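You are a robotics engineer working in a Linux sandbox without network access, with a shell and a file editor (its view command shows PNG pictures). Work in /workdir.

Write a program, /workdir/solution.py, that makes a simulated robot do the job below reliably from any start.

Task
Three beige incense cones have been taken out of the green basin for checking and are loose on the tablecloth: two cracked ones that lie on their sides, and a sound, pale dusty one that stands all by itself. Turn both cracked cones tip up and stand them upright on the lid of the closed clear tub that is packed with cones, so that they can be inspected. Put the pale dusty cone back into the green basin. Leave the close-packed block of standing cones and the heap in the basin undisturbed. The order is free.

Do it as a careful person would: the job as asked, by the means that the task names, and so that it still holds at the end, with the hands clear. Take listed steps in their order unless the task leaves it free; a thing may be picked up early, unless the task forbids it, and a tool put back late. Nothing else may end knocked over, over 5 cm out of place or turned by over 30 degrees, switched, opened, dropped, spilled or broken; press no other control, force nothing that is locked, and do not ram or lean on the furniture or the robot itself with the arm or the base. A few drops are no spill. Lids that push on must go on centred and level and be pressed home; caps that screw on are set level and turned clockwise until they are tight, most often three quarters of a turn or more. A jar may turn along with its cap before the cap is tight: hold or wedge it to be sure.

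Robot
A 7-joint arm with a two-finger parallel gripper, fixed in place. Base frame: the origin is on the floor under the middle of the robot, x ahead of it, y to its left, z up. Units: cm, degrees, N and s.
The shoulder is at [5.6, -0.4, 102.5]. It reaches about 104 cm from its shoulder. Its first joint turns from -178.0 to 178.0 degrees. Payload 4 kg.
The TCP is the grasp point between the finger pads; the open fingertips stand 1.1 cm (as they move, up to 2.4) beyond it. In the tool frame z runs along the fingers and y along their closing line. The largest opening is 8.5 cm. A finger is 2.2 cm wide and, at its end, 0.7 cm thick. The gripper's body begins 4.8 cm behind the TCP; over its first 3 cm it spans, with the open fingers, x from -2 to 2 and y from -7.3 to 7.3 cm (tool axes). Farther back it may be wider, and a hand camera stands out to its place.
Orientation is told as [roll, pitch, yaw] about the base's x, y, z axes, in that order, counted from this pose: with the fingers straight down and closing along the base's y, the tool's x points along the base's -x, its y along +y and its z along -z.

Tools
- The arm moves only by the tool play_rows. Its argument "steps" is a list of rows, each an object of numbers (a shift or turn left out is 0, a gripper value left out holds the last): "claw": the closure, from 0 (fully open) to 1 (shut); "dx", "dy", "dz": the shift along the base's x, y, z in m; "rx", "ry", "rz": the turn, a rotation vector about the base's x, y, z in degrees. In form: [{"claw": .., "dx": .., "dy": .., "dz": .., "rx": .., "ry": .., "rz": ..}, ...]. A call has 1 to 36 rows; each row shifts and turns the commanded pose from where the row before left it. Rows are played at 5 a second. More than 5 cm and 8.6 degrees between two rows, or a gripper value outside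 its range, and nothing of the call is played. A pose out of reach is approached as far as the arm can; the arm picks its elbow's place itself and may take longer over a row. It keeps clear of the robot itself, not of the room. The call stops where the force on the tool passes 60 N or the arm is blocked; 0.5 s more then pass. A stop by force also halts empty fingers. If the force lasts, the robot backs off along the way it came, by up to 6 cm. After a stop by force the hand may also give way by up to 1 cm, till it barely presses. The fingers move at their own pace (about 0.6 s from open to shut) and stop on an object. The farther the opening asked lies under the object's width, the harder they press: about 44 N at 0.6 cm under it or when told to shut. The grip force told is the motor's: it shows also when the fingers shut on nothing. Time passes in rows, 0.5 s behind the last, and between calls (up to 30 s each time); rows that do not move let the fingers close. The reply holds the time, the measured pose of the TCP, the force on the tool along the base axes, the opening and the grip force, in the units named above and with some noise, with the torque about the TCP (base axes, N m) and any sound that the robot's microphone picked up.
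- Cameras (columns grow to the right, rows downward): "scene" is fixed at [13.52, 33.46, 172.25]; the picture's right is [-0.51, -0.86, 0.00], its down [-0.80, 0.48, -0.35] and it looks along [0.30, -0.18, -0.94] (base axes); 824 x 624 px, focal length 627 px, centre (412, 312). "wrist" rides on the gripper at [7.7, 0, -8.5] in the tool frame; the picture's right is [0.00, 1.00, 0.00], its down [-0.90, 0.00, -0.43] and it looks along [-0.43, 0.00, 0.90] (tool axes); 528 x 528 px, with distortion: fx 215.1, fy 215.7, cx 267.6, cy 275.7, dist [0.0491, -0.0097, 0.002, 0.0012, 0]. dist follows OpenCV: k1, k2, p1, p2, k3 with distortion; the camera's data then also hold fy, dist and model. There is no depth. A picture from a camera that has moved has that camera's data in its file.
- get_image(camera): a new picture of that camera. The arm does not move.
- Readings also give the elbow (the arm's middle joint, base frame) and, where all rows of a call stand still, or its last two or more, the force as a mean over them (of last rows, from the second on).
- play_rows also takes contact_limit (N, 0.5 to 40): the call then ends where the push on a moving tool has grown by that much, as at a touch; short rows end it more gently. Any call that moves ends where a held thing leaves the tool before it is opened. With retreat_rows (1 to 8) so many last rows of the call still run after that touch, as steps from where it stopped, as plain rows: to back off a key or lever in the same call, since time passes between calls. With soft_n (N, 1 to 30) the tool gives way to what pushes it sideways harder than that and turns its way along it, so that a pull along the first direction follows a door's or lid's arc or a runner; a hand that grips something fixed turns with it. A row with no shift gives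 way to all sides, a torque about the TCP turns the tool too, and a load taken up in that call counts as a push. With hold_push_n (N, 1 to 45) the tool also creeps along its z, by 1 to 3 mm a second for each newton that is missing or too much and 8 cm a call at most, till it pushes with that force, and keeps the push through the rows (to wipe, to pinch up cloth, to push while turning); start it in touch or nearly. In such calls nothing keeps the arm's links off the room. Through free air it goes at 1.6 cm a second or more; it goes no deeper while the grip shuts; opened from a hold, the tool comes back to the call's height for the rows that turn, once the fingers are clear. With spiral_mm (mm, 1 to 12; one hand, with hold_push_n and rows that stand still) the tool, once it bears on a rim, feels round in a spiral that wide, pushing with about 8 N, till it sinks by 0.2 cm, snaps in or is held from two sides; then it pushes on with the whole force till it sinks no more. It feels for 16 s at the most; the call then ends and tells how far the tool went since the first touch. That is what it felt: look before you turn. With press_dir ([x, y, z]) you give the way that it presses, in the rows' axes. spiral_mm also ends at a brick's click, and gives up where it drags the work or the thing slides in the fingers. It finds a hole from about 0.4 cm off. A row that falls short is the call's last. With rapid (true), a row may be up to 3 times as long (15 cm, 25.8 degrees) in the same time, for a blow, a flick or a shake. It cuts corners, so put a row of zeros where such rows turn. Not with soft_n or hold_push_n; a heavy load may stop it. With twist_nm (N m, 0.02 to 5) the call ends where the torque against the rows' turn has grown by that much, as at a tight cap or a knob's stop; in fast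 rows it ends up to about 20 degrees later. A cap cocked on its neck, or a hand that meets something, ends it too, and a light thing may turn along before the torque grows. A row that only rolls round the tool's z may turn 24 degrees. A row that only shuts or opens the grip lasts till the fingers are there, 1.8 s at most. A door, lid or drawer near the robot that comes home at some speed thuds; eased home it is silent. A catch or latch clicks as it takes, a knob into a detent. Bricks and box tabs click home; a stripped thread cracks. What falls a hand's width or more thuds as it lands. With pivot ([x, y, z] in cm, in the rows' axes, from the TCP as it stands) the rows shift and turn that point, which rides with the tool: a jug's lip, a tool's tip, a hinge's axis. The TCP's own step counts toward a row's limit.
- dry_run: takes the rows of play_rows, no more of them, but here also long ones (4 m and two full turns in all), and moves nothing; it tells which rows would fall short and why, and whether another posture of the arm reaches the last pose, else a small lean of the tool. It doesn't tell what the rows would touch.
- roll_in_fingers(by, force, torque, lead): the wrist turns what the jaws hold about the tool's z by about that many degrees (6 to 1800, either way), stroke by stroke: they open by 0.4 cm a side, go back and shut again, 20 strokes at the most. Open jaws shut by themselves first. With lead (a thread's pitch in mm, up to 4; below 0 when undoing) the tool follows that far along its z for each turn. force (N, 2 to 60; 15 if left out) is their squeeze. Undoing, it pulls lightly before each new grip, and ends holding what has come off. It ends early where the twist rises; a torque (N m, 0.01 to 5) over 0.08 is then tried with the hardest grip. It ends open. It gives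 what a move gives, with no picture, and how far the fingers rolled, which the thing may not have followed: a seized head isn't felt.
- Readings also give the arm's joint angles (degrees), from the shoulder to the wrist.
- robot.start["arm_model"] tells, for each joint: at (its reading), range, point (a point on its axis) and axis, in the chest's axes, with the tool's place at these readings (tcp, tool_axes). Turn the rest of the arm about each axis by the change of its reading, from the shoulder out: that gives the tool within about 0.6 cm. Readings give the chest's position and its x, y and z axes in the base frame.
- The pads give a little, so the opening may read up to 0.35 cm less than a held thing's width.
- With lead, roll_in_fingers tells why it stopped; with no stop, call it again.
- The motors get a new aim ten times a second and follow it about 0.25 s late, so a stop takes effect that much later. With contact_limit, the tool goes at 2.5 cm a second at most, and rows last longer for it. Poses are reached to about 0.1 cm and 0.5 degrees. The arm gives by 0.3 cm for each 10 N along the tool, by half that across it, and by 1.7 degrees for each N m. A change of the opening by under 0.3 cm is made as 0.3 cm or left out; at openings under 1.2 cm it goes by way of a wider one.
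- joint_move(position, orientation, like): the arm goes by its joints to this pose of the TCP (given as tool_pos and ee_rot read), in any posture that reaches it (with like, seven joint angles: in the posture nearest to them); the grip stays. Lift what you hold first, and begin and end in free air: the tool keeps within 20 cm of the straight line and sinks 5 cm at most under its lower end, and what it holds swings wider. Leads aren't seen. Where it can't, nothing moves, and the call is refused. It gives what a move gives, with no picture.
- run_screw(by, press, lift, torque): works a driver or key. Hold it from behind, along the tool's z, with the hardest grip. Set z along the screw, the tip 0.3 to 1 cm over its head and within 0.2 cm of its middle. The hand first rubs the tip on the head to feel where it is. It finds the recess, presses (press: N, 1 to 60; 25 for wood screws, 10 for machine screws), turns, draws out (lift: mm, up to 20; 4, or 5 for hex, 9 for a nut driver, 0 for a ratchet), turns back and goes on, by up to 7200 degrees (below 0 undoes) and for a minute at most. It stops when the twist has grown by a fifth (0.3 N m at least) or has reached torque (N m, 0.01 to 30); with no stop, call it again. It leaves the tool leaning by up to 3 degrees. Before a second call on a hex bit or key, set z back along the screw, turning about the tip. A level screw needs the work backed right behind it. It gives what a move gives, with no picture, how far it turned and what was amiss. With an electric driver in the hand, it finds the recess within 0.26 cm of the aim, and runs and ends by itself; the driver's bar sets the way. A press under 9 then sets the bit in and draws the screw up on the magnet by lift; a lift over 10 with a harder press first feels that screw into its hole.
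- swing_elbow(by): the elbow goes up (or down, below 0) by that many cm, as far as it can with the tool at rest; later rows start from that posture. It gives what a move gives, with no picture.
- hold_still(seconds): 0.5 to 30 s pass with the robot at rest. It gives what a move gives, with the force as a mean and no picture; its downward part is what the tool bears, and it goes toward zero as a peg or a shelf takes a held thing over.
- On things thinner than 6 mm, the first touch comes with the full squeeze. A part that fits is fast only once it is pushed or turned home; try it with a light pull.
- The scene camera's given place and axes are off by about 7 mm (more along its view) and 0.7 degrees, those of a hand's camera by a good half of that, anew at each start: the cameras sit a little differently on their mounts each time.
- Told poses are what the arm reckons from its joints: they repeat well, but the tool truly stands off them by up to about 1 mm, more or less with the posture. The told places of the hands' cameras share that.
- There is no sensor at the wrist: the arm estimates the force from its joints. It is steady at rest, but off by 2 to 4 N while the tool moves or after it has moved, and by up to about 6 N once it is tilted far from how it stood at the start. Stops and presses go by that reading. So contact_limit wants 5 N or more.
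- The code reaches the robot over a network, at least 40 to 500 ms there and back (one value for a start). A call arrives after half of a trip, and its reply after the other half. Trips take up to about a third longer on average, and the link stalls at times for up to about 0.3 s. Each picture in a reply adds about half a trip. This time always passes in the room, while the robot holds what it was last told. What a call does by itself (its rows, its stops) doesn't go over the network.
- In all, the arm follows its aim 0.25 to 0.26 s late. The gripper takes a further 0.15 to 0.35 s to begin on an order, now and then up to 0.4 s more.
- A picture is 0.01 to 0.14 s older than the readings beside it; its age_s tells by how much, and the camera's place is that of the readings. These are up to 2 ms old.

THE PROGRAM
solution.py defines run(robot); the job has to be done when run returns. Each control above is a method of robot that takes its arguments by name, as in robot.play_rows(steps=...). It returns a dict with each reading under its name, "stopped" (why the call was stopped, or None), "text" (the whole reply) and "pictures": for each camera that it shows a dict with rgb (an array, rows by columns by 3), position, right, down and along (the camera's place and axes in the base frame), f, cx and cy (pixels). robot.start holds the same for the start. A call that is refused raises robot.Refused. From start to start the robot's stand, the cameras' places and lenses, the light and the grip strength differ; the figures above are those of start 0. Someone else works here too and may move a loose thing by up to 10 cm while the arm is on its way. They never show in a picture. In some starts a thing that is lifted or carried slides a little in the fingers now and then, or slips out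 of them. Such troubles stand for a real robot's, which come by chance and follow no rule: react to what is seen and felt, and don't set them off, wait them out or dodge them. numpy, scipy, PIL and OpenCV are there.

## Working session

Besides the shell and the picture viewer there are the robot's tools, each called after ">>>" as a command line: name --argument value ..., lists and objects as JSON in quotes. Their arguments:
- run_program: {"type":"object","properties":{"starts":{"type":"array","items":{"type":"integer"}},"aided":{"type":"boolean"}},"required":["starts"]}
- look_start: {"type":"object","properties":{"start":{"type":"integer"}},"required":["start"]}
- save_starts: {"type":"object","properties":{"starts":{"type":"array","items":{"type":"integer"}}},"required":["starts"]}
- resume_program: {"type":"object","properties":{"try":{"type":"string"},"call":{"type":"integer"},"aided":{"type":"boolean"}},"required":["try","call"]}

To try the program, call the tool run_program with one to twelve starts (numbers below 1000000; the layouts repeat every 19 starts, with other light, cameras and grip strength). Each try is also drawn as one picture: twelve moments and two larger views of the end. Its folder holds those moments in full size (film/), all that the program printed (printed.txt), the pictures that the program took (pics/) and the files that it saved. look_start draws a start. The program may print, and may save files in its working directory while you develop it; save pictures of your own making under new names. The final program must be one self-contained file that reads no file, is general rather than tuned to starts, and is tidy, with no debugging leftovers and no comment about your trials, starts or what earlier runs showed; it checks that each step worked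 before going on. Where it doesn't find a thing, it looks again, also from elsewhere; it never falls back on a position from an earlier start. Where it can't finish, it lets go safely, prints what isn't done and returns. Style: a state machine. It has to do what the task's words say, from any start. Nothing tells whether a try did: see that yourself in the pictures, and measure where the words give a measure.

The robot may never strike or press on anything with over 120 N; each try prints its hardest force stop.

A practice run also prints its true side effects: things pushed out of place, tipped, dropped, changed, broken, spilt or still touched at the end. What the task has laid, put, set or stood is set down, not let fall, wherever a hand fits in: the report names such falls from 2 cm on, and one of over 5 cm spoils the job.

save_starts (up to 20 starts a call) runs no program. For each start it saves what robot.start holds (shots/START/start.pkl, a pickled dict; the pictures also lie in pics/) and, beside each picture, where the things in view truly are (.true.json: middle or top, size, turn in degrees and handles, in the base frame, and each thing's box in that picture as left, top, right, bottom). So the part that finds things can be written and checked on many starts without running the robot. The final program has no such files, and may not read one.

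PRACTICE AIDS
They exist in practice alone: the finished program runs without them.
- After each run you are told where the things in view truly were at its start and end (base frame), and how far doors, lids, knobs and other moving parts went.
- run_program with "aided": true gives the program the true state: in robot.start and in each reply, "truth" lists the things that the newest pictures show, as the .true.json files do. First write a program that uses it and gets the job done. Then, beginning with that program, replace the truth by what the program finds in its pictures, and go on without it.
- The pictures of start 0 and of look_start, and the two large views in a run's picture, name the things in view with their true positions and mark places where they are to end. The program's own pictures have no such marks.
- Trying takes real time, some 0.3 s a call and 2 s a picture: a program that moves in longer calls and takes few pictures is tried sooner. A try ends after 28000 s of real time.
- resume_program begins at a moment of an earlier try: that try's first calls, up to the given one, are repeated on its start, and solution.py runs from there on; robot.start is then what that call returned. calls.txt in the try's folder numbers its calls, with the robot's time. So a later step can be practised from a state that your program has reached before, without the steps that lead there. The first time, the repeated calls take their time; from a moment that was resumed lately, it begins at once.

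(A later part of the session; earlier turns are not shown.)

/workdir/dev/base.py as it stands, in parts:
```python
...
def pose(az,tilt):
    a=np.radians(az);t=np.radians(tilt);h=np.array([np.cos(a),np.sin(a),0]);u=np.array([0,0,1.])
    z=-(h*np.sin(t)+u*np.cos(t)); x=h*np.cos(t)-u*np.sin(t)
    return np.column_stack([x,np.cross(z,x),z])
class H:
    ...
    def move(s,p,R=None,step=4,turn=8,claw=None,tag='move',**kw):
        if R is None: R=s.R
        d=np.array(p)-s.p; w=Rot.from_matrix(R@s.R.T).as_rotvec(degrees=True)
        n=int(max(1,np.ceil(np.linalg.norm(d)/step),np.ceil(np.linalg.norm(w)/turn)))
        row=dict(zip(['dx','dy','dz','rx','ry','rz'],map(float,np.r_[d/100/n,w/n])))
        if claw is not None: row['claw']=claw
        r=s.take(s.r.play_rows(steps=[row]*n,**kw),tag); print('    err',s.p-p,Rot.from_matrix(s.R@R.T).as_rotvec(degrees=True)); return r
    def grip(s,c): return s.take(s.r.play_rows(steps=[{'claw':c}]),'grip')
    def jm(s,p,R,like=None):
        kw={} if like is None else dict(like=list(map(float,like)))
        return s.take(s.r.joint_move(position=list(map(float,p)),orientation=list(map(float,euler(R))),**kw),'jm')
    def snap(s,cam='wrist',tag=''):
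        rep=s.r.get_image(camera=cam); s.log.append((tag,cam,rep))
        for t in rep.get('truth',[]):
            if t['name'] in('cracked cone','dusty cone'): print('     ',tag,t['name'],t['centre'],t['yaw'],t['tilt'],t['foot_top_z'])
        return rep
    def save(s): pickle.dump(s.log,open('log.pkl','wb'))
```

View /workdir/v/a.jpg

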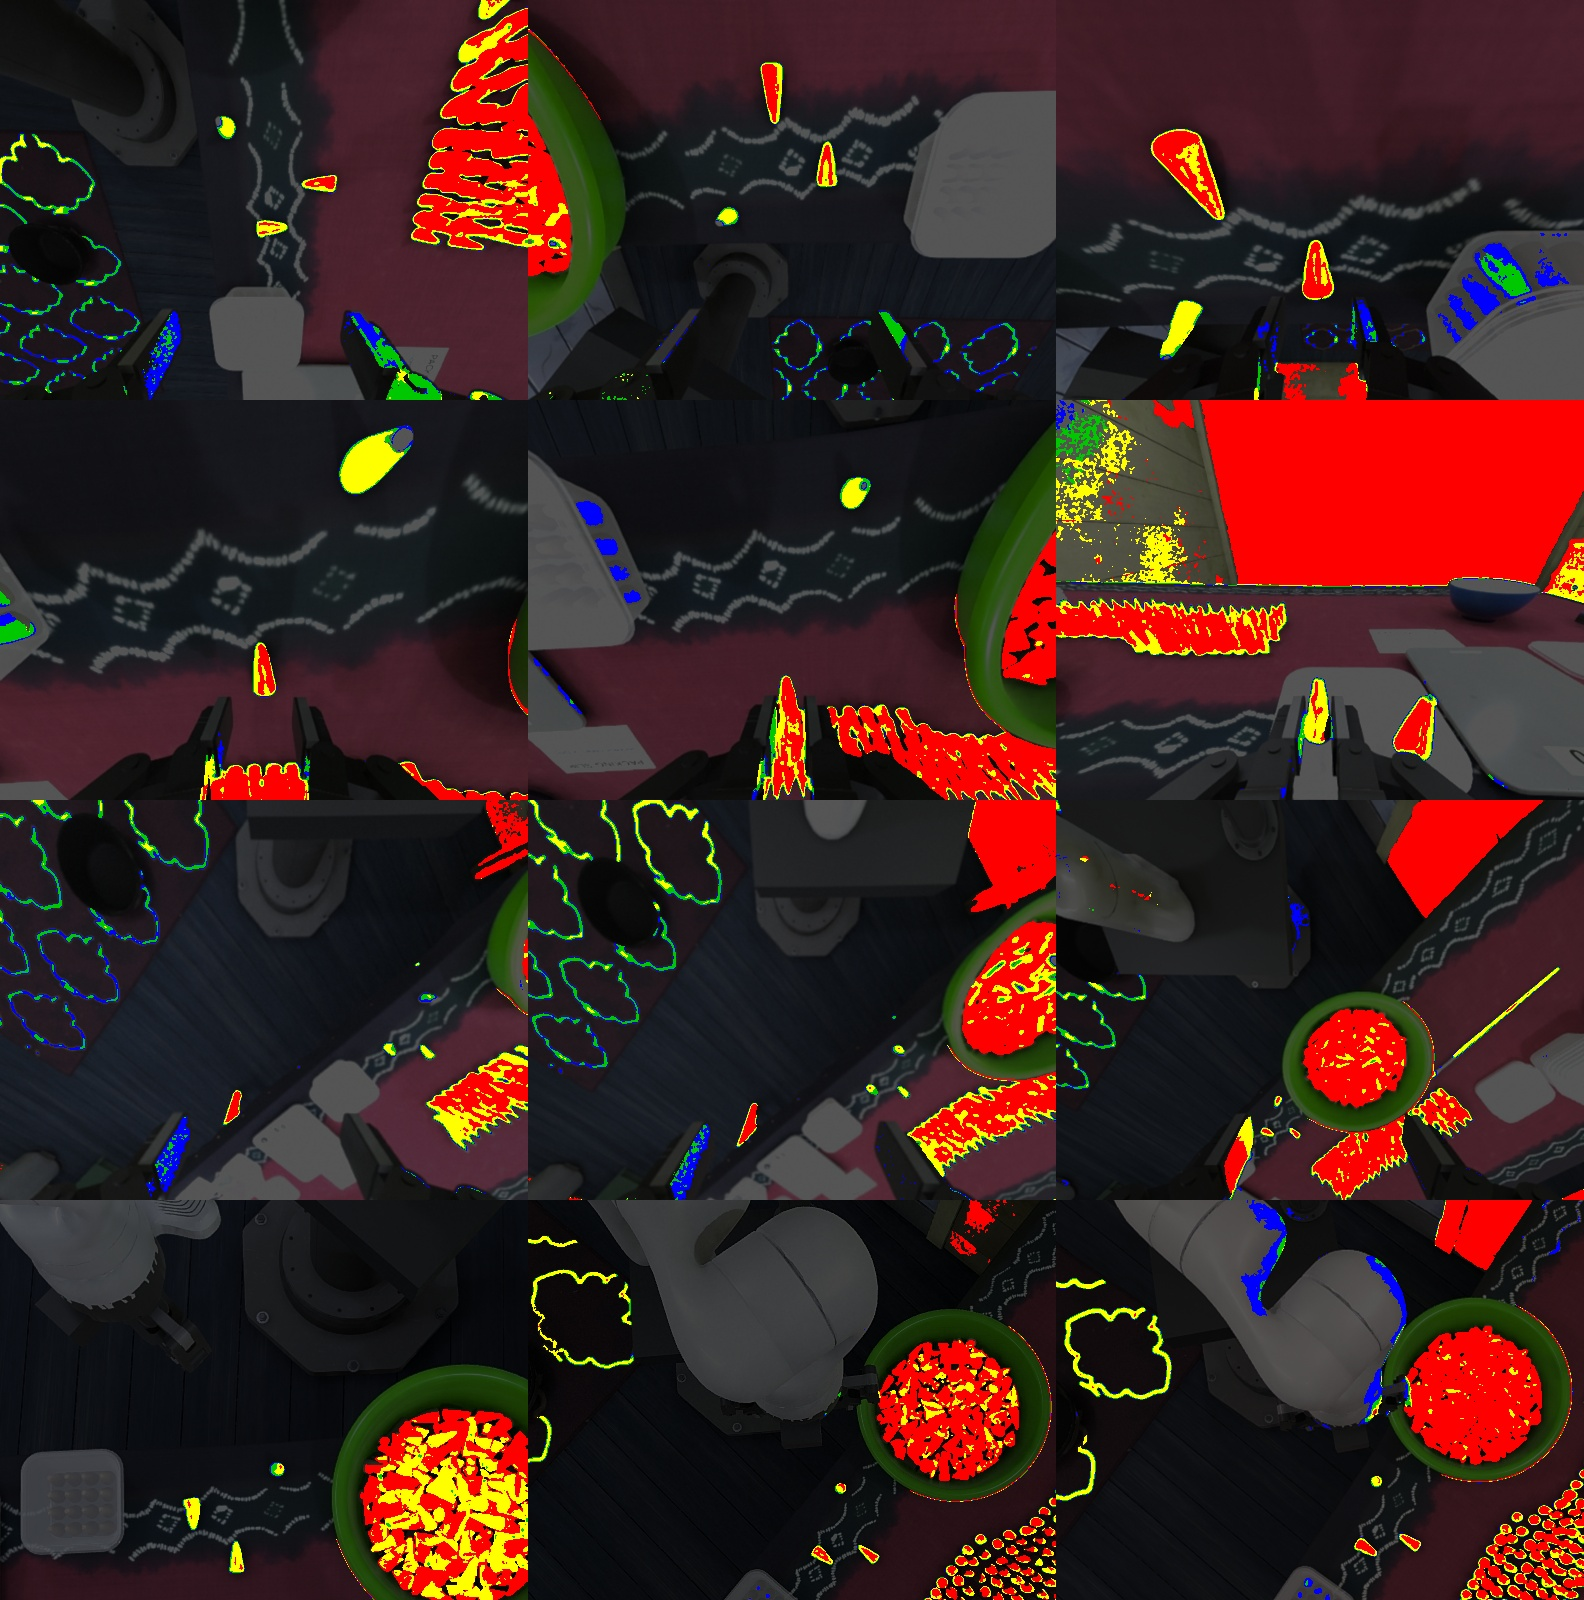

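```bash
cd /workdir; mkdir -p src; cat > src/p0_head.py <<'E'
"""Stand two cracked incense cones on the lid of the packed tub, and put the dusty one into the basin.

The program is a state machine (class Job). Units are cm, degrees and N, in the robot's base frame.
A lying cone is pinched on its flanks from above, with the hand camera on the side of its tip. The
hand then swings nearly level, which turns the cone tip up, and lowers it until it meets the lid.
"""
from dataclasses import dataclass, field, replace
from functools import cached_property

import cv2
import numpy as np
from scipy.optimize import least_squares, linear_sum_assignment
from scipy.spatial.transform import Rotation

# Sizes of the things.
BASIN_RADIUS, BASIN_FOOT_RADIUS, BASIN_HEIGHT = 14.95, 12.5, 9.2
BASIN_WIDEST = 8.7                  # height at which the rim stands out farthest
LID_HALF, LID_CORNER, LID_HEIGHT = 5.75, 2.3, 6.1
CONE_RADIUS, CONE_LENGTH, CONE_TIP_RADIUS = 0.95, 3.8, 0.33
BLOCK_HEIGHT = 4.4

# Sizes of the hand, in the tool frame.
PAD_END, PAD_HALF_WIDTH, FULL_GAP = 2.37, 1.1, 8.5
HAND_CAMERA = np.array([7.7, 0.0, -8.5])
FINGER_ROW = 285                    # below this row of its picture the hand camera sees the hand

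UP = np.array([0.0, 0.0, 1.0])
TOOL_AT_ZERO = np.diag([-1.0, 1.0, -1.0])


# ---------------------------------------------------------------- geometry

def heading(azimuth):
    return np.array([np.cos(np.radians(azimuth)), np.sin(np.radians(azimuth)), 0.0])


def azimuth_of(vector):
    return float(np.degrees(np.arctan2(vector[1], vector[0])))


def wrap(angle):
    return (angle + 180.0) % 360.0 - 180.0


def unit(vector):
    return vector / np.linalg.norm(vector)


def apart(a, b):
    """Distance in plan between points."""
    return np.linalg.norm(np.asarray(a)[..., :2] - np.asarray(b)[..., :2], axis=-1)


def at_height(point, z):
    return np.array([point[0], point[1], z], float)


def angle_between(a, b):
    return float(np.degrees(np.arccos(np.clip(unit(a) @ unit(b), -1.0, 1.0))))


def turned(vector):
    """Rotation matrix of a rotation vector in degrees."""
    return cv2.Rodrigues(np.radians(np.asarray(vector, float)))[0]


def tool_axes(azimuth, tilt):
    """Tool axes with the camera's side toward azimuth and the hand's body leaning that way by tilt."""
    side, lean = heading(azimuth), np.radians(tilt)
    x = side * np.cos(lean) - UP * np.sin(lean)
    z = -side * np.sin(lean) - UP * np.cos(lean)
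    return np.column_stack([x, np.cross(z, x), z])


def ramp(value, low, high):
    return np.clip((value - low) / (high - low), 0.0, 1.0)


def disc(radius):
    size = 2 * int(round(radius)) + 1
    return cv2.getStructuringElement(cv2.MORPH_ELLIPSE, (size, size))


def opened(mask, radius):
    return cv2.morphologyEx(mask.astype(np.uint8), cv2.MORPH_OPEN, disc(radius))


def grown(mask, radius):
    return cv2.dilate(mask.astype(np.uint8), disc(radius))


def circle(centre, radius, count=32):
    turn = np.linspace(0.0, 2 * np.pi, count, endpoint=False)
    return centre + radius * np.column_stack([np.cos(turn), np.sin(turn), 0 * turn])


class Grid:
    """A square, level raster; columns run along x and rows along y."""

    def __init__(self, centre, half, step):
        self.step, self.size = step, 2 * int(half / step) + 1
        self.origin = np.asarray(centre[:2], float) - step * (self.size // 2)

    def place(self, cells, z):
        plan = self.origin + self.step * np.asarray(cells, float)
        return np.concatenate([plan, np.full(plan.shape[:-1] + (1,), z)], axis=-1)

    def points(self, z):
        return self.place(np.dstack(np.meshgrid(np.arange(self.size), np.arange(self.size))), z)

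    def read(self, image, points):
        cells = np.clip(np.rint((points[..., :2] - self.origin) / self.step).astype(int), 0, self.size - 1)
        return image[cells[..., 1], cells[..., 0]]

E
cat > src/p1_view.py <<'E'

# ---------------------------------------------------------------- pictures

class View:
    """One picture with its camera. mount is that camera's correction: a shift and a turn in its own axes."""

    def __init__(self, picture, mount, on_hand):
        self.rgb = np.asarray(picture["rgb"])
        self.mount, self.on_hand = mount, on_hand
        self.told_position = np.array(picture["position"], float)
        told = np.column_stack([picture["right"], picture["down"], picture["along"]])
        self.told_axes = Rotation.from_matrix(told).as_matrix()
        self.focal = np.array([picture["f"], picture.get("fy", picture["f"])], float)
        self.centre = np.array([picture["cx"], picture["cy"]], float) - 0.5
        self.dist = np.array(picture.get("dist", np.zeros(5)), float)
        self.shape = self.rgb.shape[:2]

    def frame(self, mount=None):
        mount = self.mount if mount is None else mount
        return self.told_position + self.told_axes @ mount[:3], self.told_axes @ turned(mount[3:])

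    def project(self, points):
        position, axes = self.frame()
        local = (points - position) @ axes
        depth = np.maximum(local[..., 2], 0.1)
        x, y = local[..., 0] / depth, local[..., 1] / depth
        k1, k2, p1, p2, k3 = self.dist
        r2 = np.minimum(x * x + y * y, 4.0)
        radial = 1 + r2 * (k1 + r2 * (k2 + r2 * k3))
        bent = np.stack([x * radial + 2 * p1 * x * y + p2 * (r2 + 2 * x * x),
                         y * radial + 2 * p2 * x * y + p1 * (r2 + 2 * y * y)], axis=-1)
        return np.clip(bent * self.focal + self.centre, -2e3, 3e3)

    def sight_lines(self, pixels):
        """Directions of pixels in the camera's own axes."""
        plain = ((np.asarray(pixels, float) - self.centre) / self.focal).reshape(-1, 1, 2)
        straight = cv2.undistortPoints(plain, np.eye(3), self.dist).reshape(-1, 2)
        return np.column_stack([straight, np.ones(len(straight))])

    def meet(self, lines, z, mount=None):
        """Where sight lines meet the level z."""
        position, axes = self.frame(mount)
        rays = lines @ axes.T
        return position + rays * ((z - position[2]) / np.minimum(rays[:, 2], -1e-3))[:, None]

    def on_level(self, pixels, z):
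        return self.meet(self.sight_lines(pixels), z)

    def scale_at(self, point):
        """Pixels per cm at a point."""
        position, axes = self.frame()
        return self.focal[0] / max((point - position) @ axes[:, 2], 1.0)

    def shows(self, pixels, margin=2):
        bottom = FINGER_ROW if self.on_hand else self.shape[0]
        return np.all((pixels >= margin) & (pixels < np.array([self.shape[1], bottom]) - margin), axis=-1)

    def sample(self, image, points):
        """The image's values at a raster of points, and which of them are in view."""
        pixels = self.project(points).astype(np.float32)
        return cv2.remap(image, pixels, None, cv2.INTER_LINEAR), self.shows(pixels)

    def covered_by(self, points):
        """Mask of the pixels that the hull of the points covers."""
        mask = np.zeros(self.shape, np.uint8)
        position, axes = self.frame()
        points = points[(points - position) @ axes[:, 2] > 1.0]
        if len(points) > 2:
            cv2.fillConvexPoly(mask, cv2.convexHull(np.rint(self.project(points)).astype(np.int32)), 1)
        return mask > 0

    @cached_property
    def colours(self):
        """Red, green and blue, with the colour cast of the white and grey things taken out."""
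        smooth = cv2.GaussianBlur(self.rgb.astype(np.float32), (0, 0), 0.6)
        low, high = smooth.min(axis=2), smooth.max(axis=2)
        grey = smooth[(low > 100) & (high < 245) & (low > 0.86 * high)]
        if len(grey) > 150:
            gain = np.median(grey.mean(axis=1, keepdims=True) / grey, axis=0)
            unclipped = 1.0 - ramp(low, 225.0, 250.0)[..., None]
            smooth = smooth * (1.0 + (gain - 1.0) * unclipped)
        return cv2.split(smooth.astype(np.float32))

    @cached_property
    def yellowness(self):
        red, green, blue = self.colours
        return (green - blue) / (red + green + blue + 120.0)

    @cached_property
    def beige(self):
        red, green, _ = self.colours
        return ramp(self.yellowness, 0.010, 0.028) * ramp(red - green, -4.0, 3.0) * ramp(red, 55.0, 85.0)

    @cached_property
    def lightness(self):
        return np.minimum.reduce(self.colours)

    @cached_property
    def green(self):
        red, green, blue = self.colours
        return (green > 1.2 * red) & (green > 1.7 * blue) & (green > 60)

    @cached_property
    def red(self):
        red, green, blue = self.colours
        return (red > 1.5 * green) & (red > 1.2 * blue) & (red > 95) & (blue > 0.95 * green)


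def match_cloth(views, grid, z, reach):
    """Spots of the cloth's pattern that two views share, as (view, other view, sight lines in each)."""
    points, half, reach = grid.points(z), 14, int(reach / grid.step)
    plans, usable = [], []
    for view in views:
        plan, seen = view.sample(view.colours[1], points)
        raised = view.green | (opened(view.beige > 0.5, 1) > 0)
        clutter = view.sample(raised.astype(np.uint8), points)[0] | opened(plan > 120, 0.8 / grid.step) | ~seen
        plans.append(cv2.GaussianBlur(plan, (0, 0), 1.0))
        usable.append(1 - grown(np.pad(clutter[1:-1, 1:-1], 1, constant_values=1), half))
    matches = []
    for i, first in enumerate(views[:-1]):
        corners = cv2.goodFeaturesToTrack(plans[i], 70, 0.05, 10, mask=usable[i], blockSize=9)
        corners = np.zeros((0, 2), int) if corners is None else corners.reshape(-1, 2).astype(int)
        for j in range(i + 1, len(views)):
            padded, pairs = np.pad(plans[j], reach), []
            for x, y in corners:
                patch = plans[i][y - half:y + half + 1, x - half:x + half + 1]
                if not usable[j][y, x] or patch.std() < 15:
                    continue
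                window = padded[y - half:y + half + 2 * reach + 1, x - half:x + half + 2 * reach + 1]
                score = cv2.matchTemplate(window, patch, cv2.TM_CCOEFF_NORMED)
                _, best, _, (u, v) = cv2.minMaxLoc(score)
                if best > 0.85 and 0 < u < 2 * reach and 0 < v < 2 * reach:
                    fine = [summit(score[v, u - 1:u + 2]), summit(score[v - 1:v + 2, u])]
                    pairs.append([[x, y], np.array([x + u, y + v]) - reach + fine])
            if len(pairs) > 3:
                places = grid.place(np.array(pairs), z)
                matches.append((i, j, first.sight_lines(first.project(places[:, 0])),
                                views[j].sight_lines(views[j].project(places[:, 1]))))
    return matches


def summit(three):
    """Offset of the top of the parabola through three values."""
    return 0.5 * (three[0] - three[2]) / min(three[0] - 2 * three[1] + three[2], -1e-9)


def calibrate(hand_views, scene_view, centre, table):
    """Correct both cameras' mounts so that all views agree on the cloth. Gives its height, or None."""
    views, grid = hand_views + [scene_view], Grid(centre, 24.0, 0.1)
    spread = np.concatenate([[0.4] * 6, [0.8] * 6, [3.0], ([0.05] * 3 + [0.08] * 3) * len(hand_views)])
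    state = np.zeros(len(spread))

    def mismatch(state, matches):
        values = state * spread
        mounts = list(values[:6] + values[13:].reshape(-1, 6)) + [values[6:12]]
        z = table + values[12]
        return np.vstack([views[i].meet(a, z, mounts[i]) - views[j].meet(b, z, mounts[j])
                          for i, j, a, b in matches])[:, :2]

    def residuals(state, matches, tolerance):
        error = mismatch(state, matches) / tolerance
        size = np.sum(error ** 2, axis=1, keepdims=True) + 1e-9
        return np.concatenate([(error * np.sqrt(np.log1p(size) / size)).ravel(), state])

    for reach, tolerance in ((2.8, 0.3), (0.8, 0.1), (0.4, 0.05)):
        matches = match_cloth(views, grid, table + state[12] * spread[12], reach)
        if len(matches) < 3:
            return None
        state = least_squares(residuals, state, args=(matches, tolerance), max_nfev=25).x
        hand_views[0].mount[:], scene_view.mount[:] = state[:6] * spread[:6], state[6:12] * spread[6:12]
    agreeing = np.sum(np.linalg.norm(mismatch(state, matches), axis=1) < 0.08)
    return table + state[12] * spread[12] if agreeing > 50 else None

E
cat > src/p2_things.py <<'E'

# ---------------------------------------------------------------- basin and tub

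def find_basin(views, rim_height=None):
    """Middle of the basin's rim, from the outline of the green in the views; None where it isn't seen."""
    outlines = []
    for view in views:
        count, labels, stats, _ = cv2.connectedComponentsWithStats(opened(view.green, 2))
        areas = stats[1:, cv2.CC_STAT_AREA]
        if count < 2 or areas.max() < 1500:
            continue
        green = np.isin(labels, 1 + np.flatnonzero(areas > 0.2 * areas.max())).astype(np.uint8)
        edge = np.vstack(cv2.findContours(green, cv2.RETR_EXTERNAL, cv2.CHAIN_APPROX_NONE)[0])
        hull, edge = cv2.convexHull(edge), edge.reshape(-1, 2)[::3].astype(float)
        outer = np.array([cv2.pointPolygonTest(hull, tuple(pixel), True) < 1.5 for pixel in edge])
        edge = edge[outer & view.shows(edge, 4)]
        if len(edge) > 40:
            outlines.append((view, view.sight_lines(edge)))
    if not outlines:
        return None

    def rim_points(z):
        return np.vstack([view.meet(lines, z) for view, lines in outlines])

    def residuals(middle):
        z = middle[2] if rim_height is None else rim_height
        return np.append(apart(rim_points(z), middle) - BASIN_RADIUS, 1e-3 * (middle[2] - z))

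    camera, z = outlines[0][0].frame()[0], rim_height
    trial = rim_points(camera[2] - 50.0 if z is None else z)
    x, y, rest = np.linalg.lstsq(np.column_stack([2 * trial[:, :2], np.ones(len(trial))]),
                                 np.sum(trial[:, :2] ** 2, axis=1), rcond=None)[0]
    guess = np.array([x, y, trial[0, 2]])
    if z is None:
        guess = camera + (guess - camera) * BASIN_RADIUS / np.sqrt(rest + x * x + y * y)
    fit = least_squares(residuals, guess, loss="cauchy", f_scale=0.2)
    return fit.x if np.mean(np.abs(fit.fun) < 0.35) > 0.6 else None


def basin_body(basin, table, margin=0.0):
    return np.vstack([circle(at_height(basin, table), BASIN_FOOT_RADIUS + margin),
                      circle(at_height(basin, table + BASIN_HEIGHT), BASIN_RADIUS + margin)])


@dataclass
class Lid:
    middle: np.ndarray              # of its top face
    yaw: float
    score: float = 0.0              # how much of its outline was seen, from 0 to 1

    def outside(self, points):
        """Distance in plan of points from the lid's outline, negative on the lid."""
        local = np.abs((points - self.middle) @ turned([0, 0, self.yaw]))[..., :2] - (LID_HALF - LID_CORNER)
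        return np.linalg.norm(np.maximum(local, 0), axis=-1) + np.minimum(local.max(axis=-1), 0) - LID_CORNER

    def outline(self, margin=0.0):
        arcs = circle(np.zeros(3), 1.0, 24) @ turned([0, 0, 7.5])
        corners = np.sign(np.round(arcs, 6)) * (LID_HALF - LID_CORNER) + arcs * (LID_CORNER + margin)
        return self.middle + corners @ turned([0, 0, self.yaw]).T

    def tub_body(self, margin=0.0):
        return np.vstack([self.outline(margin), self.outline(margin - 0.8) - UP * LID_HEIGHT])


def lid_candidates(views, grid, z, yaws, count=1):
    """The places at the level z where the views best show a light, rounded square of the lid's size."""
    points, slopes = grid.points(z), np.zeros((2, grid.size, grid.size), np.float32)
    for view in views:
        plan, seen = view.sample(view.lightness, points)
        plan = np.log(np.maximum(plan, 45.0))
        plan = cv2.morphologyEx(plan, cv2.MORPH_OPEN, disc(0.5 / grid.step))
        plan = cv2.GaussianBlur(plan, (0, 0), 1.0)
        slopes += np.array(np.gradient(plan)) * (1 - grown(~seen, 0.5 / grid.step + 2)) / len(views)
    stencil = Grid((0.0, 0.0), 1.42 * LID_HALF, grid.step).points(0.0)
    scores = []
    for yaw in yaws:
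        outside = Lid(np.zeros(3), yaw).outside(stencil)
        band = np.exp(-0.5 * (outside / max(0.2, grid.step)) ** 2)
        kernels = -np.array(np.gradient(outside / grid.step)) * band * grid.step / (7.3 * LID_HALF)
        scores.append(sum(cv2.filter2D(slope, -1, kernel) for slope, kernel in zip(slopes, kernels)))
    scores, found = np.array(scores), []
    for _ in range(count):
        turn, row, column = np.unravel_index(np.argmax(scores), scores.shape)
        found.append(Lid(points[row, column], float(yaws[turn]), float(scores[turn, row, column])))
        scores[:, apart(points, points[row, column]) < 7.0] = -1.0
    return found


def packedness(view, lid):
    """How plainly a lattice of warm dots, the packed cones, shows through a light lid."""
    square = Grid((0.0, 0.0), 3.6, 0.15).points(0.0) @ turned([0, 0, lid.yaw]).T
    light, seen = view.sample(view.lightness, lid.middle + 1.25 * square)
    if not seen.all() or np.percentile(light, 15) < max(95.0, 0.7 * np.median(light)):
        return 0.0
    warmth = view.sample(view.colours[0] - view.colours[2], lid.middle + square - UP * 4.0)[0]
    warmth = np.clip(warmth - np.median(warmth), -8.0, 8.0)
    spectrum = np.abs(np.fft.fft2(warmth - warmth.mean(), (147, 147))) / warmth.size
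    return float(np.sqrt(spectrum[0, 10:14].max() * spectrum[10:14, 0].max()))


def find_packed_tub(scene_view, near, half, z):
    """The lid of the tub that is packed with cones, or None."""
    candidates = lid_candidates([scene_view], Grid(near, half, 0.3), z, np.arange(0.0, 90.0, 6.0), 6)
    merits = [packedness(scene_view, lid) if lid.score > 0.4 else 0.0 for lid in candidates]
    return candidates[int(np.argmax(merits))] if max(merits) > 0.25 else None


def refine_lid(views, lid, z, reach=2.5):
    return lid_candidates(views, Grid(lid.middle, 1.42 * LID_HALF + reach, 0.125), z,
                          lid.yaw + np.arange(-9.0, 9.1, 3.0))[0]

E
cat > t_scene.py <<'E'
import pickle,json,time
exec(''.join(open(f'src/{n}.py').read() for n in('p0_head','p1_view','p2_things')))
np.set_printoptions(precision=2,suppress=True,linewidth=200)
for i in range(60):
    s=pickle.load(open(f'shots/{i}/start.pkl','rb'))
    T={t['name']:np.array(t['centre']) for t in json.load(open(f'shots/{i}/pics/000_scene.true.json'))['things']}
    v=View(s['pictures']['scene'],np.zeros(6),False); t0=time.time()
    b=find_basin([v]); table=b[2]-BASIN_WIDEST
    c=lid_candidates([v],Grid(b,70,.3),table+LID_HEIGHT,np.arange(0,90,6.),6)
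    tr=[l for l in c if apart(l.middle,T['tub lid'])<4]; ot=[(round(l.score,2),round(packedness(v,l),2)) for l in c if apart(l.middle,T['tub lid'])>=4 and l.score>.3]
    print(i,(b-T['basin'])[:2],round(table,1),[((l.middle-T['tub lid'])[:2],l.yaw,round(l.score,2),round(packedness(v,l),2)) for l in tr],ot,round(time.time()-t0,1))
E
python3 t_scene.py
```

```text
0 [-0.43  0.66] 74.8 [(array([-0.83,  0.46]), 42.0, 0.55, 1.43)] [(0.53, 0.08), (0.4, 0.0), (0.37, 0.05), (0.35, 0.45), (0.33, 0.0)] 0.5
1 [0.98 0.26] 77.6 [(array([0.88, 0.46]), 42.0, 0.86, 2.11)] [(0.42, 0.41), (0.32, 0.17), (0.3, 0.0)] 0.4
2 [-1.5  -0.46] 77.0 [(array([-1.3 ,  0.24]), 48.0, 0.89, 1.79)] [(0.41, 0.26), (0.4, 0.06), (0.37, 0.11), (0.37, 0.06), (0.37, 0.22)] 0.4
3 [-0.06  1.36] 75.9 [(array([-0.46,  1.16]), 42.0, 0.9, 1.99)] [(0.39, 0.08), (0.32, 0.0)] 0.4
4 [ 0.31 -0.34] 77.2 [(array([0.91, 0.46]), 48.0, 0.89, 2.31)] [(0.41, 0.04)] 0.4
5 [ 0.34 -0.32] 75.1 [(array([0.54, 0.18]), 48.0, 0.88, 1.59)] [(0.39, 0.0), (0.33, 0.12), (0.31, 0.0)] 0.4
6 [-0.57 -0.24] 75.3 [(array([-0.67, -0.14]), 42.0, 0.81, 1.64)] [(0.34, 0.0), (0.32, 0.0)] 0.4
7 [-0.5  -0.04] 75.3 [(array([0.  , 0.36]), 48.0, 0.94, 2.26)] [(0.41, 0.0), (0.38, 0.0), (0.3, 0.15)] 0.4
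8 [ 0.83 -0.61] 75.0 [(array([ 1.13, -0.41]), 48.0, 0.4, 0.0)] [(0.32, 0.18)] 0.4
9 [0.7  0.05] 75.2 [(array([1.  , 0.55]), 42.0, 0.54, 1.39)] [(0.38, 0.0), (0.31, 0.0)] 0.4
10 [-1.29 -0.02] 75.1 [(array([-1.09,  0.38]), 48.0, 0.91, 2.08)] [(0.47, 0.13), (0.4, 0.09), (0.37, 0.0)] 0.4
11 [-0.13  1.03] 75.8 [(array([-0.23,  1.43]), 42.0, 0.78, 1.43)] [(0.46, 0.26), (0.37, 0.06), (0.32, 0.23)] 0.4
12 [-0.47  0.23] 75.8 [(array([-0.57,  0.63]), 48.0, 0.89, 2.13)] [(0.42, 0.0), (0.4, 0.0), (0.33, 0.24)] 0.4
13 [ 0.3  -1.08] 75.1 [(array([ 0.2 , -0.88]), 48.0, 0.86, 1.91)] [(0.36, 0.05), (0.32, 0.0), (0.31, 0.17)] 0.4
14 [-0.77 -0.32] 75.6 [(array([-1.17, -0.22]), 42.0, 0.86, 2.02)] [(0.46, 0.21), (0.37, 0.07)] 0.4
15 [-0.08 -0.65] 77.0 [(array([ 0.12, -0.25]), 48.0, 0.94, 2.29)] [(0.42, 0.18), (0.41, 0.0), (0.33, 0.13)] 0.4
16 [-0.9  -1.55] 75.8 [(array([-0.4 , -0.85]), 48.0, 0.91, 2.24)] [(0.51, 0.14), (0.37, 0.0)] 0.4
17 [ 0.01 -0.09] 76.2 [(array([0.51, 0.31]), 48.0, 0.85, 2.26)] [(0.36, 0.0)] 0.4
18 [ 0.62 -1.41] 75.4 [(array([ 0.82, -1.61]), 48.0, 0.79, 1.62)] [(0.46, 0.16), (0.32, 0.0)] 0.4
19 [-0.77  1.27] 75.8 [(array([-1.17,  1.37]), 42.0, 0.88, 1.91)] [(0.4, 0.06), (0.33, 0.0), (0.32, 0.0), (0.3, 0.07)] 0.4
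20 [-0.53  0.48] 75.7 [(array([-0.63,  0.68]), 48.0, 0.84, 1.62)] [(0.36, 0.04), (0.33, 0.0), (0.32, 0.0), (0.31, 0.12)] 0.4
21 [-0.69 -0.4 ] 78.5 [(array([-0.19,  0.6 ]), 48.0, 0.89, 2.06)] [(0.47, 0.12), (0.39, 0.14), (0.33, 0.0)] 0.4
22 [0.44 1.19] 76.2 [(array([0.04, 1.29]), 42.0, 0.89, 1.52)] [(0.42, 0.05)] 0.4
23 [ 0.74 -0.5 ] 75.8 [(array([ 0.94, -0.1 ]), 48.0, 0.9, 2.1)] [(0.38, 0.04), (0.32, 0.16)] 0.4
24 [0.27 0.39] 75.1 [(array([0.27, 0.29]), 42.0, 0.87, 1.58)] [(0.38, 0.03), (0.33, 0.0)] 0.4
25 [-0.13  1.03] 76.2 [(array([-0.23,  1.13]), 48.0, 0.86, 2.06)] [(0.38, 0.0), (0.38, 0.0)] 0.4
26 [-1.15 -0.12] 76.6 [(array([-1.25, -0.02]), 48.0, 0.49, 0.0)] [(0.39, 0.16), (0.32, 0.0), (0.32, 0.25), (0.3, 0.16)] 0.4
27 [-1.18 -1.47] 76.4 [(array([-0.98, -1.37]), 48.0, 0.83, 1.68)] [(0.44, 0.23), (0.36, 0.0)] 0.4
28 [-0.16  0.05] 76.5 [(array([-0.56,  0.25]), 42.0, 0.86, 1.59)] [(0.41, 0.08), (0.33, 0.15)] 0.4
29 [-0.31  0.5 ] 76.7 [(array([-0.71,  0.6 ]), 42.0, 0.91, 2.2)] [(0.41, 0.0)] 0.4
30 [ 0.98 -0.07] 75.2 [(array([ 0.88, -0.27]), 42.0, 0.89, 2.2)] [(0.42, 0.18), (0.36, 0.2), (0.34, 0.0)] 0.4
31 [-1.34  0.61] 77.1 [(array([-1.74,  0.71]), 42.0, 0.89, 2.01)] [(0.31, 0.1), (0.3, 0.34)] 0.4
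32 [ 0.16 -1.59] 75.1 [(array([ 0.06, -1.39]), 42.0, 0.9, 1.94)] [(0.41, 0.0), (0.38, 0.0), (0.31, 0.11)] 0.4
33 [0.24 0.51] 76.2 [(array([0.44, 0.91]), 48.0, 0.82, 1.32)] [(0.39, 0.0), (0.33, 0.07), (0.3, 0.23)] 0.4
34 [ 0.54 -0.28] 74.9 [(array([ 0.44, -0.18]), 48.0, 0.9, 2.02)] [(0.42, 0.4), (0.36, 0.15), (0.31, 0.12)] 0.4
35 [2.22 0.03] 75.7 [(array([ 1.82, -0.17]), 42.0, 0.9, 2.15)] [(0.42, 0.25), (0.36, 0.06)] 0.4
36 [-0.73 -0.67] 77.2 [(array([-0.53, -0.27]), 48.0, 0.9, 2.15)] [(0.46, 0.22), (0.38, 0.08), (0.38, 0.07), (0.33, 0.05)] 0.4
37 [-0.08 -0.01] 74.4 [(array([0.12, 0.09]), 48.0, 0.89, 1.82)] [(0.39, 0.06), (0.32, 0.0), (0.31, 0.24)] 0.4
38 [-0.02 -1.41] 76.1 [(array([-0.42, -1.61]), 42.0, 0.77, 1.57)] [(0.48, 0.06), (0.4, 0.1), (0.33, 0.16), (0.33, 0.49), (0.32, 0.14)] 0.4
39 [0.11 0.82] 75.4 [(array([0.31, 1.02]), 48.0, 0.88, 2.02)] [(0.4, 0.04), (0.32, 0.07)] 0.4
40 [ 0.36 -1.53] 76.6 [(array([ 0.56, -1.13]), 48.0, 0.89, 2.08)] [(0.42, 0.32), (0.39, 0.12)] 0.4
41 [ 0.63 -0.2 ] 76.9 [(array([ 0.83, -0.1 ]), 48.0, 0.84, 2.07)] [(0.37, 0.0), (0.34, 0.0), (0.32, 0.14)] 0.4
42 [ 0.21 -0.56] 75.0 [(array([ 0.41, -0.16]), 48.0, 0.85, 2.09)] [(0.53, 0.26), (0.35, 0.0)] 0.4
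43 [ 0.28 -0.81] 78.0 [(array([-0.12, -0.31]), 48.0, 0.93, 2.18)] [(0.48, 0.09), (0.42, 0.04), (0.41, 0.06), (0.38, 0.4), (0.36, 0.06)] 0.4
44 [-0.68 -0.49] 77.4 [(array([-0.78, -0.09]), 48.0, 0.88, 1.74)] [(0.4, 0.04), (0.33, 0.0)] 0.4
45 [-1.1  -0.77] 75.6 [(array([-0.9 , -0.37]), 48.0, 0.9, 2.16)] [(0.56, 0.03), (0.41, 0.07), (0.39, 0.26), (0.38, 0.08), (0.36, 0.09)] 0.4
46 [ 0.75 -0.91] 75.5 [(array([ 0.45, -1.01]), 42.0, 0.88, 2.06)] [(0.62, 0.09), (0.4, 0.03), (0.39, 0.22), (0.38, 0.13), (0.37, 0.2)] 0.4
47 [-0.48  1.34] 76.3 [(array([-0.58,  1.84]), 48.0, 0.92, 2.0)] [(0.31, 0.0), (0.31, 0.18)] 0.4
48 [-0.67 -0.28] 77.2 [(array([-0.17,  0.42]), 48.0, 0.89, 2.05)] [(0.46, 0.31), (0.38, 0.0)] 0.4
49 [ 0.72 -1.37] 75.3 [(array([ 1.22, -0.97]), 48.0, 0.87, 1.47)] [(0.39, 0.0), (0.32, 0.21)] 0.4
50 [ 1.64 -0.91] 76.7 [(array([ 1.84, -0.51]), 48.0, 0.84, 1.9)] [(0.55, 0.2), (0.43, 0.19), (0.35, 0.0)] 0.4
51 [ 0.2 -0.2] 75.7 [(array([0.1, 0. ]), 42.0, 0.84, 1.69)] [(0.41, 0.05), (0.32, 0.25)] 0.4
52 [-0.09 -0.75] 74.6 [(array([-0.19, -0.65]), 48.0, 0.89, 2.02)] [(0.46, 0.0), (0.39, 0.0), (0.33, 0.28)] 0.4
53 [-0.14  0.3 ] 76.3 [(array([-0.54,  0.7 ]), 42.0, 0.88, 2.03)] [(0.4, 0.05)] 0.4
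54 [-1.2   0.11] 76.8 [(array([-1.3 ,  0.21]), 48.0, 0.9, 2.01)] [(0.46, 0.27), (0.38, 0.15), (0.36, 0.0)] 0.4
55 [ 0.65 -1.01] 75.6 [(array([ 0.55, -1.21]), 42.0, 0.82, 1.91)] [(0.45, 0.07), (0.41, 0.0), (0.4, 0.26), (0.35, 0.13), (0.35, 0.06)] 0.4
56 [-1.14  0.8 ] 77.1 [(array([-1.24,  1.5 ]), 48.0, 0.91, 1.89)] [(0.42, 0.0), (0.34, 0.21)] 0.4
57 [-1.22 -0.75] 76.3 [(array([-0.92, -0.25]), 48.0, 0.84, 1.42)] [(0.36, 0.11), (0.35, 0.0), (0.35, 0.08), (0.31, 0.18)] 0.4
58 [-0.3   0.76] 75.9 [(array([-0.  ,  1.26]), 48.0, 0.88, 1.75)] [(0.4, 0.04), (0.31, 0.0), (0.31, 0.0)] 0.4
59 [-0.6  -1.06] 75.1 [(array([-0.7 , -1.26]), 42.0, 0.86, 1.52)] [(0.38, 0.08), (0.3, 0.0)] 0.4
```

```bash
cd /workdir; sed -i 's/if max(merits) > 0.25 else None/if max(merits) > 0.8 else None/' src/p2_things.py; cat > src/p3_cones.py <<'E'

# ---------------------------------------------------------------- cones

@dataclass
class Cone:
    base: np.ndarray                # middle of its foot
    axis: np.ndarray                # from the foot to the tip
    radius: float = CONE_RADIUS
    length: float = CONE_LENGTH
    floor: float = 0.0              # height of what it rests on
    misfit: float = 0.0             # share of its outline that the pictures contradict
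    yellowness: float = 0.0

    @classmethod
    def resting(cls, middle, azimuth, floor, radius=CONE_RADIUS, length=CONE_LENGTH):
        """A cone that lies with its tip toward azimuth, or stands where that is None."""
        if azimuth is None:
            return cls(at_height(middle, floor), UP, radius, length, floor)
        dip = np.arctan2(radius - CONE_TIP_RADIUS, length - CONE_TIP_RADIUS)
        axis = heading(azimuth) * np.cos(dip) - UP * np.sin(dip)
        base = at_height(at_height(middle, 0.0) - axis * length / 2, floor + radius * np.cos(dip))
        return cls(base, axis, radius, length, floor)

    @property
    def middle(self):
        return self.base + self.axis * self.length / 2

    @property
    def standing(self):
        return self.axis[2] > 0.7

    @property
    def azimuth(self):
        return None if self.standing else azimuth_of(self.axis)

    def surface(self):
        across = unit(np.cross(self.axis, UP if abs(self.axis[2]) < 0.9 else np.array([1.0, 0.0, 0.0])))
        ring = circle(np.zeros(3), 1.0, 20)[:, :2] @ np.array([across, np.cross(self.axis, across)])
        shoulder = self.base + self.axis * (self.length - CONE_TIP_RADIUS)
        return np.vstack([self.base + ring * self.radius, shoulder + ring[::2] * CONE_TIP_RADIUS,
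                          self.base + self.axis * self.length + ring[::4] * 0.4 * CONE_TIP_RADIUS])

    def balls(self):
        """Rows of x, y, z and radius that fill the cone."""
        share = np.linspace(0.12, 0.92, 5)
        return np.column_stack([self.base + np.outer(share, self.axis * self.length),
                                self.radius + share * (CONE_TIP_RADIUS - self.radius)])

    def into(self, place, axes):
        """The cone as seen from a frame."""
        return replace(self, base=(self.base - place) @ axes, axis=self.axis @ axes)

    def out_of(self, place, axes):
        return replace(self, base=place + axes @ self.base, axis=axes @ self.axis)


class Patch:
    """The pixels of a view around a place, and how much each says for a cone there."""

    def __init__(self, view, middle, hidden):
        self.view, self.scale = view, view.scale_at(middle)
        rim = view.project(np.vstack([circle(middle + UP * rise, 3.0, 12) for rise in (-1.3, 2.2)]))
        low = np.clip(rim.min(axis=0), 0, view.shape[::-1]).astype(int)
        high = np.clip(rim.max(axis=0), 0, view.shape[::-1]).astype(int)
        self.stride = 1 + int(np.sqrt(np.prod(high - low)) / 110)
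        window = np.s_[low[1]:high[1]:self.stride, low[0]:high[0]:self.stride]
        rows, columns = np.mgrid[window]
        shown = ~hidden[window]
        self.pixels = np.column_stack([columns[shown], rows[shown]]).astype(np.float32)
        self.beige, self.yellowness = view.beige[window][shown], view.yellowness[window][shown]
        # White says little: it may be the cloth's pattern or the lid, but also a glaring tip.
        self.weight = 1.0 - 0.55 * ramp(view.lightness[window][shown], 150.0, 210.0) * (1.0 - self.beige)

    def hull(self, cone):
        return cv2.convexHull(self.view.project(cone.surface()).astype(np.float32)).reshape(-1, 2)

    def outside(self, cone):
        """How many pixels each pixel lies outside the cone's outline."""
        hull = self.hull(cone)
        edges = np.roll(hull, -1, axis=0) - hull
        normals = edges[:, ::-1] * [1.0, -1.0] / (np.linalg.norm(edges, axis=1, keepdims=True) + 1e-9)
        return np.max(self.pixels @ normals.T - np.sum(hull * normals, axis=1), axis=1)

    def errors(self, cone):
        return self.weight * (ramp(self.outside(cone), 1.1 * self.stride, -1.1 * self.stride) - self.beige)

    def share_seen(self, cone):
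        return np.sum(self.outside(cone) < 0) * self.stride ** 2 / (cv2.contourArea(self.hull(cone)) + 1.0)

    def misfit(self, cone):
        outside = self.outside(cone)
        return np.sum(self.errors(cone)[outside < 0.4 * self.scale] ** 2) / (np.sum(outside < 0) + 1.0)


def fit_cone(patches, build, spread):
    """Fit build(values) to the patches; the values are expected near zero, within spread."""
    def residuals(state):
        cone = build((state - 10.0) * spread)
        return np.concatenate([patch.errors(cone) for patch in patches] + [state - 10.0])

    state = least_squares(residuals, np.full(len(spread), 10.0), diff_step=1e-3, x_scale=0.1,
                          ftol=1e-3, xtol=1e-5, max_nfev=30).x
    cone = build((state - 10.0) * spread)
    seeing = [patch for patch in patches if patch.share_seen(cone) > 0.5]
    if not seeing:
        return replace(cone, misfit=1.0)
    colours = np.concatenate([patch.yellowness[patch.outside(cone) < -1.0] for patch in seeing] + [[0.0]])
    return replace(cone, misfit=float(np.mean([patch.misfit(cone) for patch in seeing])),
                   yellowness=float(np.median(colours)))


def fit_resting(patches, guess, sure_of_size=False):
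    def build(values):
        azimuth = None if guess.standing else guess.azimuth + values[2]
        return Cone.resting(guess.middle[:2] + values[:2], azimuth, guess.floor,
                            guess.radius + values[3], guess.length + values[4])

    return fit_cone(patches, build, np.array([2.0, 2.0, 60.0] + ([0.02, 0.03] if sure_of_size else [0.05, 0.12])))


def fit_held(patch, held, place, axes):
    """The cone between the fingers in the tool frame, starting from where it was held before."""
    pinch = held.base + held.axis * 0.8

    def build(values):
        axis = turned([0.0, values[3], 0.0]) @ unit(held.axis + [0.0, np.radians(values[4]), 0.0])
        return replace(held, base=pinch + values[:3] - axis * 0.8, axis=axis).out_of(place, axes)

    return fit_cone([patch], build, np.array([0.25, 0.2, 0.25, 10.0, 10.0])).into(place, axes)


def beige_spots(view, hidden, z):
    """Middle, on the level z, and direction of each beige spot that is about a cone's size."""
    count, labels, stats, centres = cv2.connectedComponentsWithStats(opened((view.beige > 0.5) & ~hidden, 1))
    spots = []
    for index in range(1, count):
        x, y = centres[index]
        corner = view.on_level([[x, y], [x + 1, y], [x, y + 1]], z)
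        area = stats[index, cv2.CC_STAT_AREA] * np.linalg.norm(np.cross(*(corner[1:] - corner[0])))
        if 0.8 < area < 16.0 and stats[index, cv2.CC_STAT_AREA] > 20:
            plan = view.on_level(np.argwhere(labels == index)[:, ::-1], z)[:, :2]
            spread, directions = np.linalg.eigh(np.cov(plan.T))
            if spread[1] < 2.6 ** 2:
                spots.append((corner[0], azimuth_of(directions[:, 1])))
    return spots


def find_cones(views, hidden, floor, possible):
    """The cones on a floor that at least two hand views agree on; possible(point) says where one may be."""
    hidden, cones, refused = [mask.copy() for mask in hidden], [], []
    for index, view in enumerate(views):
        for middle, azimuth in beige_spots(view, hidden[index], floor + 1.0):
            if (not possible(middle) or any(apart(middle, place) < 1.0 for place in refused)
                    or any(apart(middle, cone.middle) < 1.3 for cone in cones)):
                continue
            guesses = [Cone.resting(middle, way, floor) for way in (None, azimuth, azimuth + 180.0)]
            patches = [Patch(other, middle, mask) for other, mask in zip(views, hidden)]
            patches = [patch for patch in patches if patch.share_seen(guesses[1]) > 0.4]
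            fits = [fit_resting(patches, guess) for guess in guesses] if len(patches) > 1 else []
            cone = min(fits, key=lambda fit: fit.misfit, default=None)
            if cone is None or cone.misfit > 0.3 or not possible(cone.middle):
                refused.append(middle)
                continue
            cones.append(cone)
            for other, mask in zip(views, hidden):
                mask |= grown(other.covered_by(cone.surface()), 1) > 0
    return cones

E
cat > t_cal.py <<'E'
import pickle,json,time
exec(''.join(open(f'src/{n}.py').read() for n in('p0_head','p1_view','p2_things','p3_cones')))
np.set_printoptions(precision=2,suppress=True,linewidth=200)
L=pickle.load(open('runs/002_start0/log.pkl','rb'))
mw,ms=np.zeros(6),np.zeros(6)
V={(t,c):View(r['pictures'][c],mw if c=='wrist' else ms,c=='wrist') for t,c,r in L}
hv=[V[t,'wrist'] for t in('s0','s1','s2','s3','s4','c1')]
t0=time.time()
z=calibrate(hv,V['sc','scene'],np.array([54,13,0.]),74.8); print(z,mw,ms,time.time()-t0)
lid=find_packed_tub(V['sc','scene'],[50,10],60,z+LID_HEIGHT); print(lid)
if lid is None: lid=Lid(np.array([63,3,z+6.1]),42.)
lid=refine_lid(hv[:5],lid,z+LID_HEIGHT); print(lid)
b=find_basin([V['sc','scene']],z+BASIN_WIDEST);print(b,find_basin(hv[:4],z+BASIN_WIDEST))
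def hid(v):
    m=v.covered_by(lid.tub_body(.3))|v.covered_by(circle(b,BASIN_RADIUS)); m[FINGER_ROW+20:]=1; return m
for vs in (hv[:5],hv[1:3],hv[2:4],[V['c1','wrist'],V['c2','wrist']]):
    t0=time.time()
    for c in find_cones(vs,[hid(v) for v in vs],z,lambda p:apart(p,[54,13])<25): print(c.middle,c.azimuth,round(c.radius,2),round(c.length,2),round(c.misfit,3),round(c.yellowness,3))
    print(time.time()-t0)
E
python3 t_cal.py
```

```text
76.08594167567198 [ 0.39  0.28  0.37 -0.11 -0.35 -0.26] [ 0.33 -0.69 -0.21  0.22 -0.08 -0.42] 2.314871072769165
None
Lid(middle=array([63.5 ,  3.12, 82.19]), yaw=45.0, score=0.23497283458709717)
[33.77 35.33 84.79] [33.85 35.18 84.79]
[45.14 17.04 78.  ] None 0.93 3.83 0.044 0.04
[55.86 20.33 76.71] -133.68760020533233 0.99 3.87 0.057 0.059
[55.94 13.45 76.78] 46.46398106415086 1.16 3.92 0.062 0.055
[62.69 32.24 78.5 ] None 1.65 4.84 0.296 0.072
[66.68 30.82 77.04] 18.21969254842213 1.72 5.78 0.176 0.063
[68.4  26.38 77.19] -43.89332194790904 2.12 5.43 0.238 0.064
[61.46 33.74 76.88] 1.2571146962784139 1.44 3.69 0.258 0.062
9.955111265182495
[45.12 17.02 77.96] None 0.94 3.74 0.039 0.04
[55.86 20.34 76.71] -133.91256564702803 0.99 3.86 0.047 0.057
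[55.92 13.44 76.76] 45.84483290175543 1.13 3.92 0.061 0.054
[61.82 32.   78.15] None 0.98 4.12 0.256 0.075
[66.38 30.79 77.13] 15.87453646809625 1.94 5.66 0.202 0.065
2.768450975418091
[55.86 20.34 76.71] -133.67228817671761 0.99 3.87 0.044 0.06
[45.12 17.03 77.98] None 0.93 3.79 0.045 0.04
[55.92 13.45 76.77] 45.94961553658838 1.14 3.89 0.054 0.056
1.0638327598571777
[55.94 20.34 76.68] -133.3150977686907 0.92 3.73 0.035 0.053
[55.99 13.44 76.75] 46.55384350660114 1.11 3.69 0.051 0.054
0.9124119281768799
```

```bash
cd /workdir; cat > dev/e3.py <<'E'
def run(robot):
    h=H(robot)
    try: go(h,robot)
    finally: h.save()
def heap(rep):
    print([(t['name'][0],t['centre'],t['tilt']) for t in rep['truth'] if t['name'] in('incense cone','broken cone')])
def go(h,robot):
    h.jm([50,12,100],pose(135,0),like=[15,30,0,90,0,60,120])
    for rows in ([dict(dz=-.05),dict(rz=-90)],[dict(dz=-.05),dict(rz=170),dict(dx=.6)],[dict(rz=-170),dict(rz=-170),dict(rz=-50)]):
        r=robot.dry_run(steps=rows); print({k:v for k,v in r.items() if k not in('truth','pictures')})
    def look(P,az,t,d,tag):
        R=pose(az,t); h.move(np.array(P)-R[:,2]*d-R@[7.7,0,-8.5],R); h.snap(tag=tag); h.snap('scene',tag)
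    look([53.7,13.6,76],135,0,27,'s0'); look([56,10,76],75,14,26,'s1'); look([50,17,76],15,-14,27,'s2'); look([54,14,76],-45,8,26,'s3')
    h.move(h.p+[0,0,5],pose(20,0))
    for k,(dx,dy) in enumerate(((4,0),(0,4),(-4,0),(0,-4))):
        look([37+dx,32+dy,80],20,0,20,f'h{k}')
    heap(h.log[-2][2])
    R=pose(-45,0); P=np.array([45.2,17,76+1.6+2.37])
    h.move(P+[0,0,12],R,claw=.62); h.move(P+[0,0,4],R); h.snap(tag='pre'); h.move(P,R,step=1.5); h.snap(tag='at')
    h.grip(1); h.snap(tag='grip'); h.move(P+[0,0,2],R,step=1); h.snap(tag='lift')
    h.move(P+[0,0,10.5],R); h.move([37,32,P[2]+10.5],R); heap(h.snap(tag='over'))
    h.move([37,32,P[2]+7],R); h.snap(tag='low')
    h.move([37,32,P[2]+1],R,step=.2,contact_limit=5,tag='touch'); heap(h.snap(tag='down'))
    h.grip(.68); heap(h.snap(tag='open'))
    h.move(h.p+[0,0,8],R,step=1.5); heap(h.snap(tag='off'))
E
cat dev/base.py dev/e3.py > solution.py
```

```text
(no output)
```

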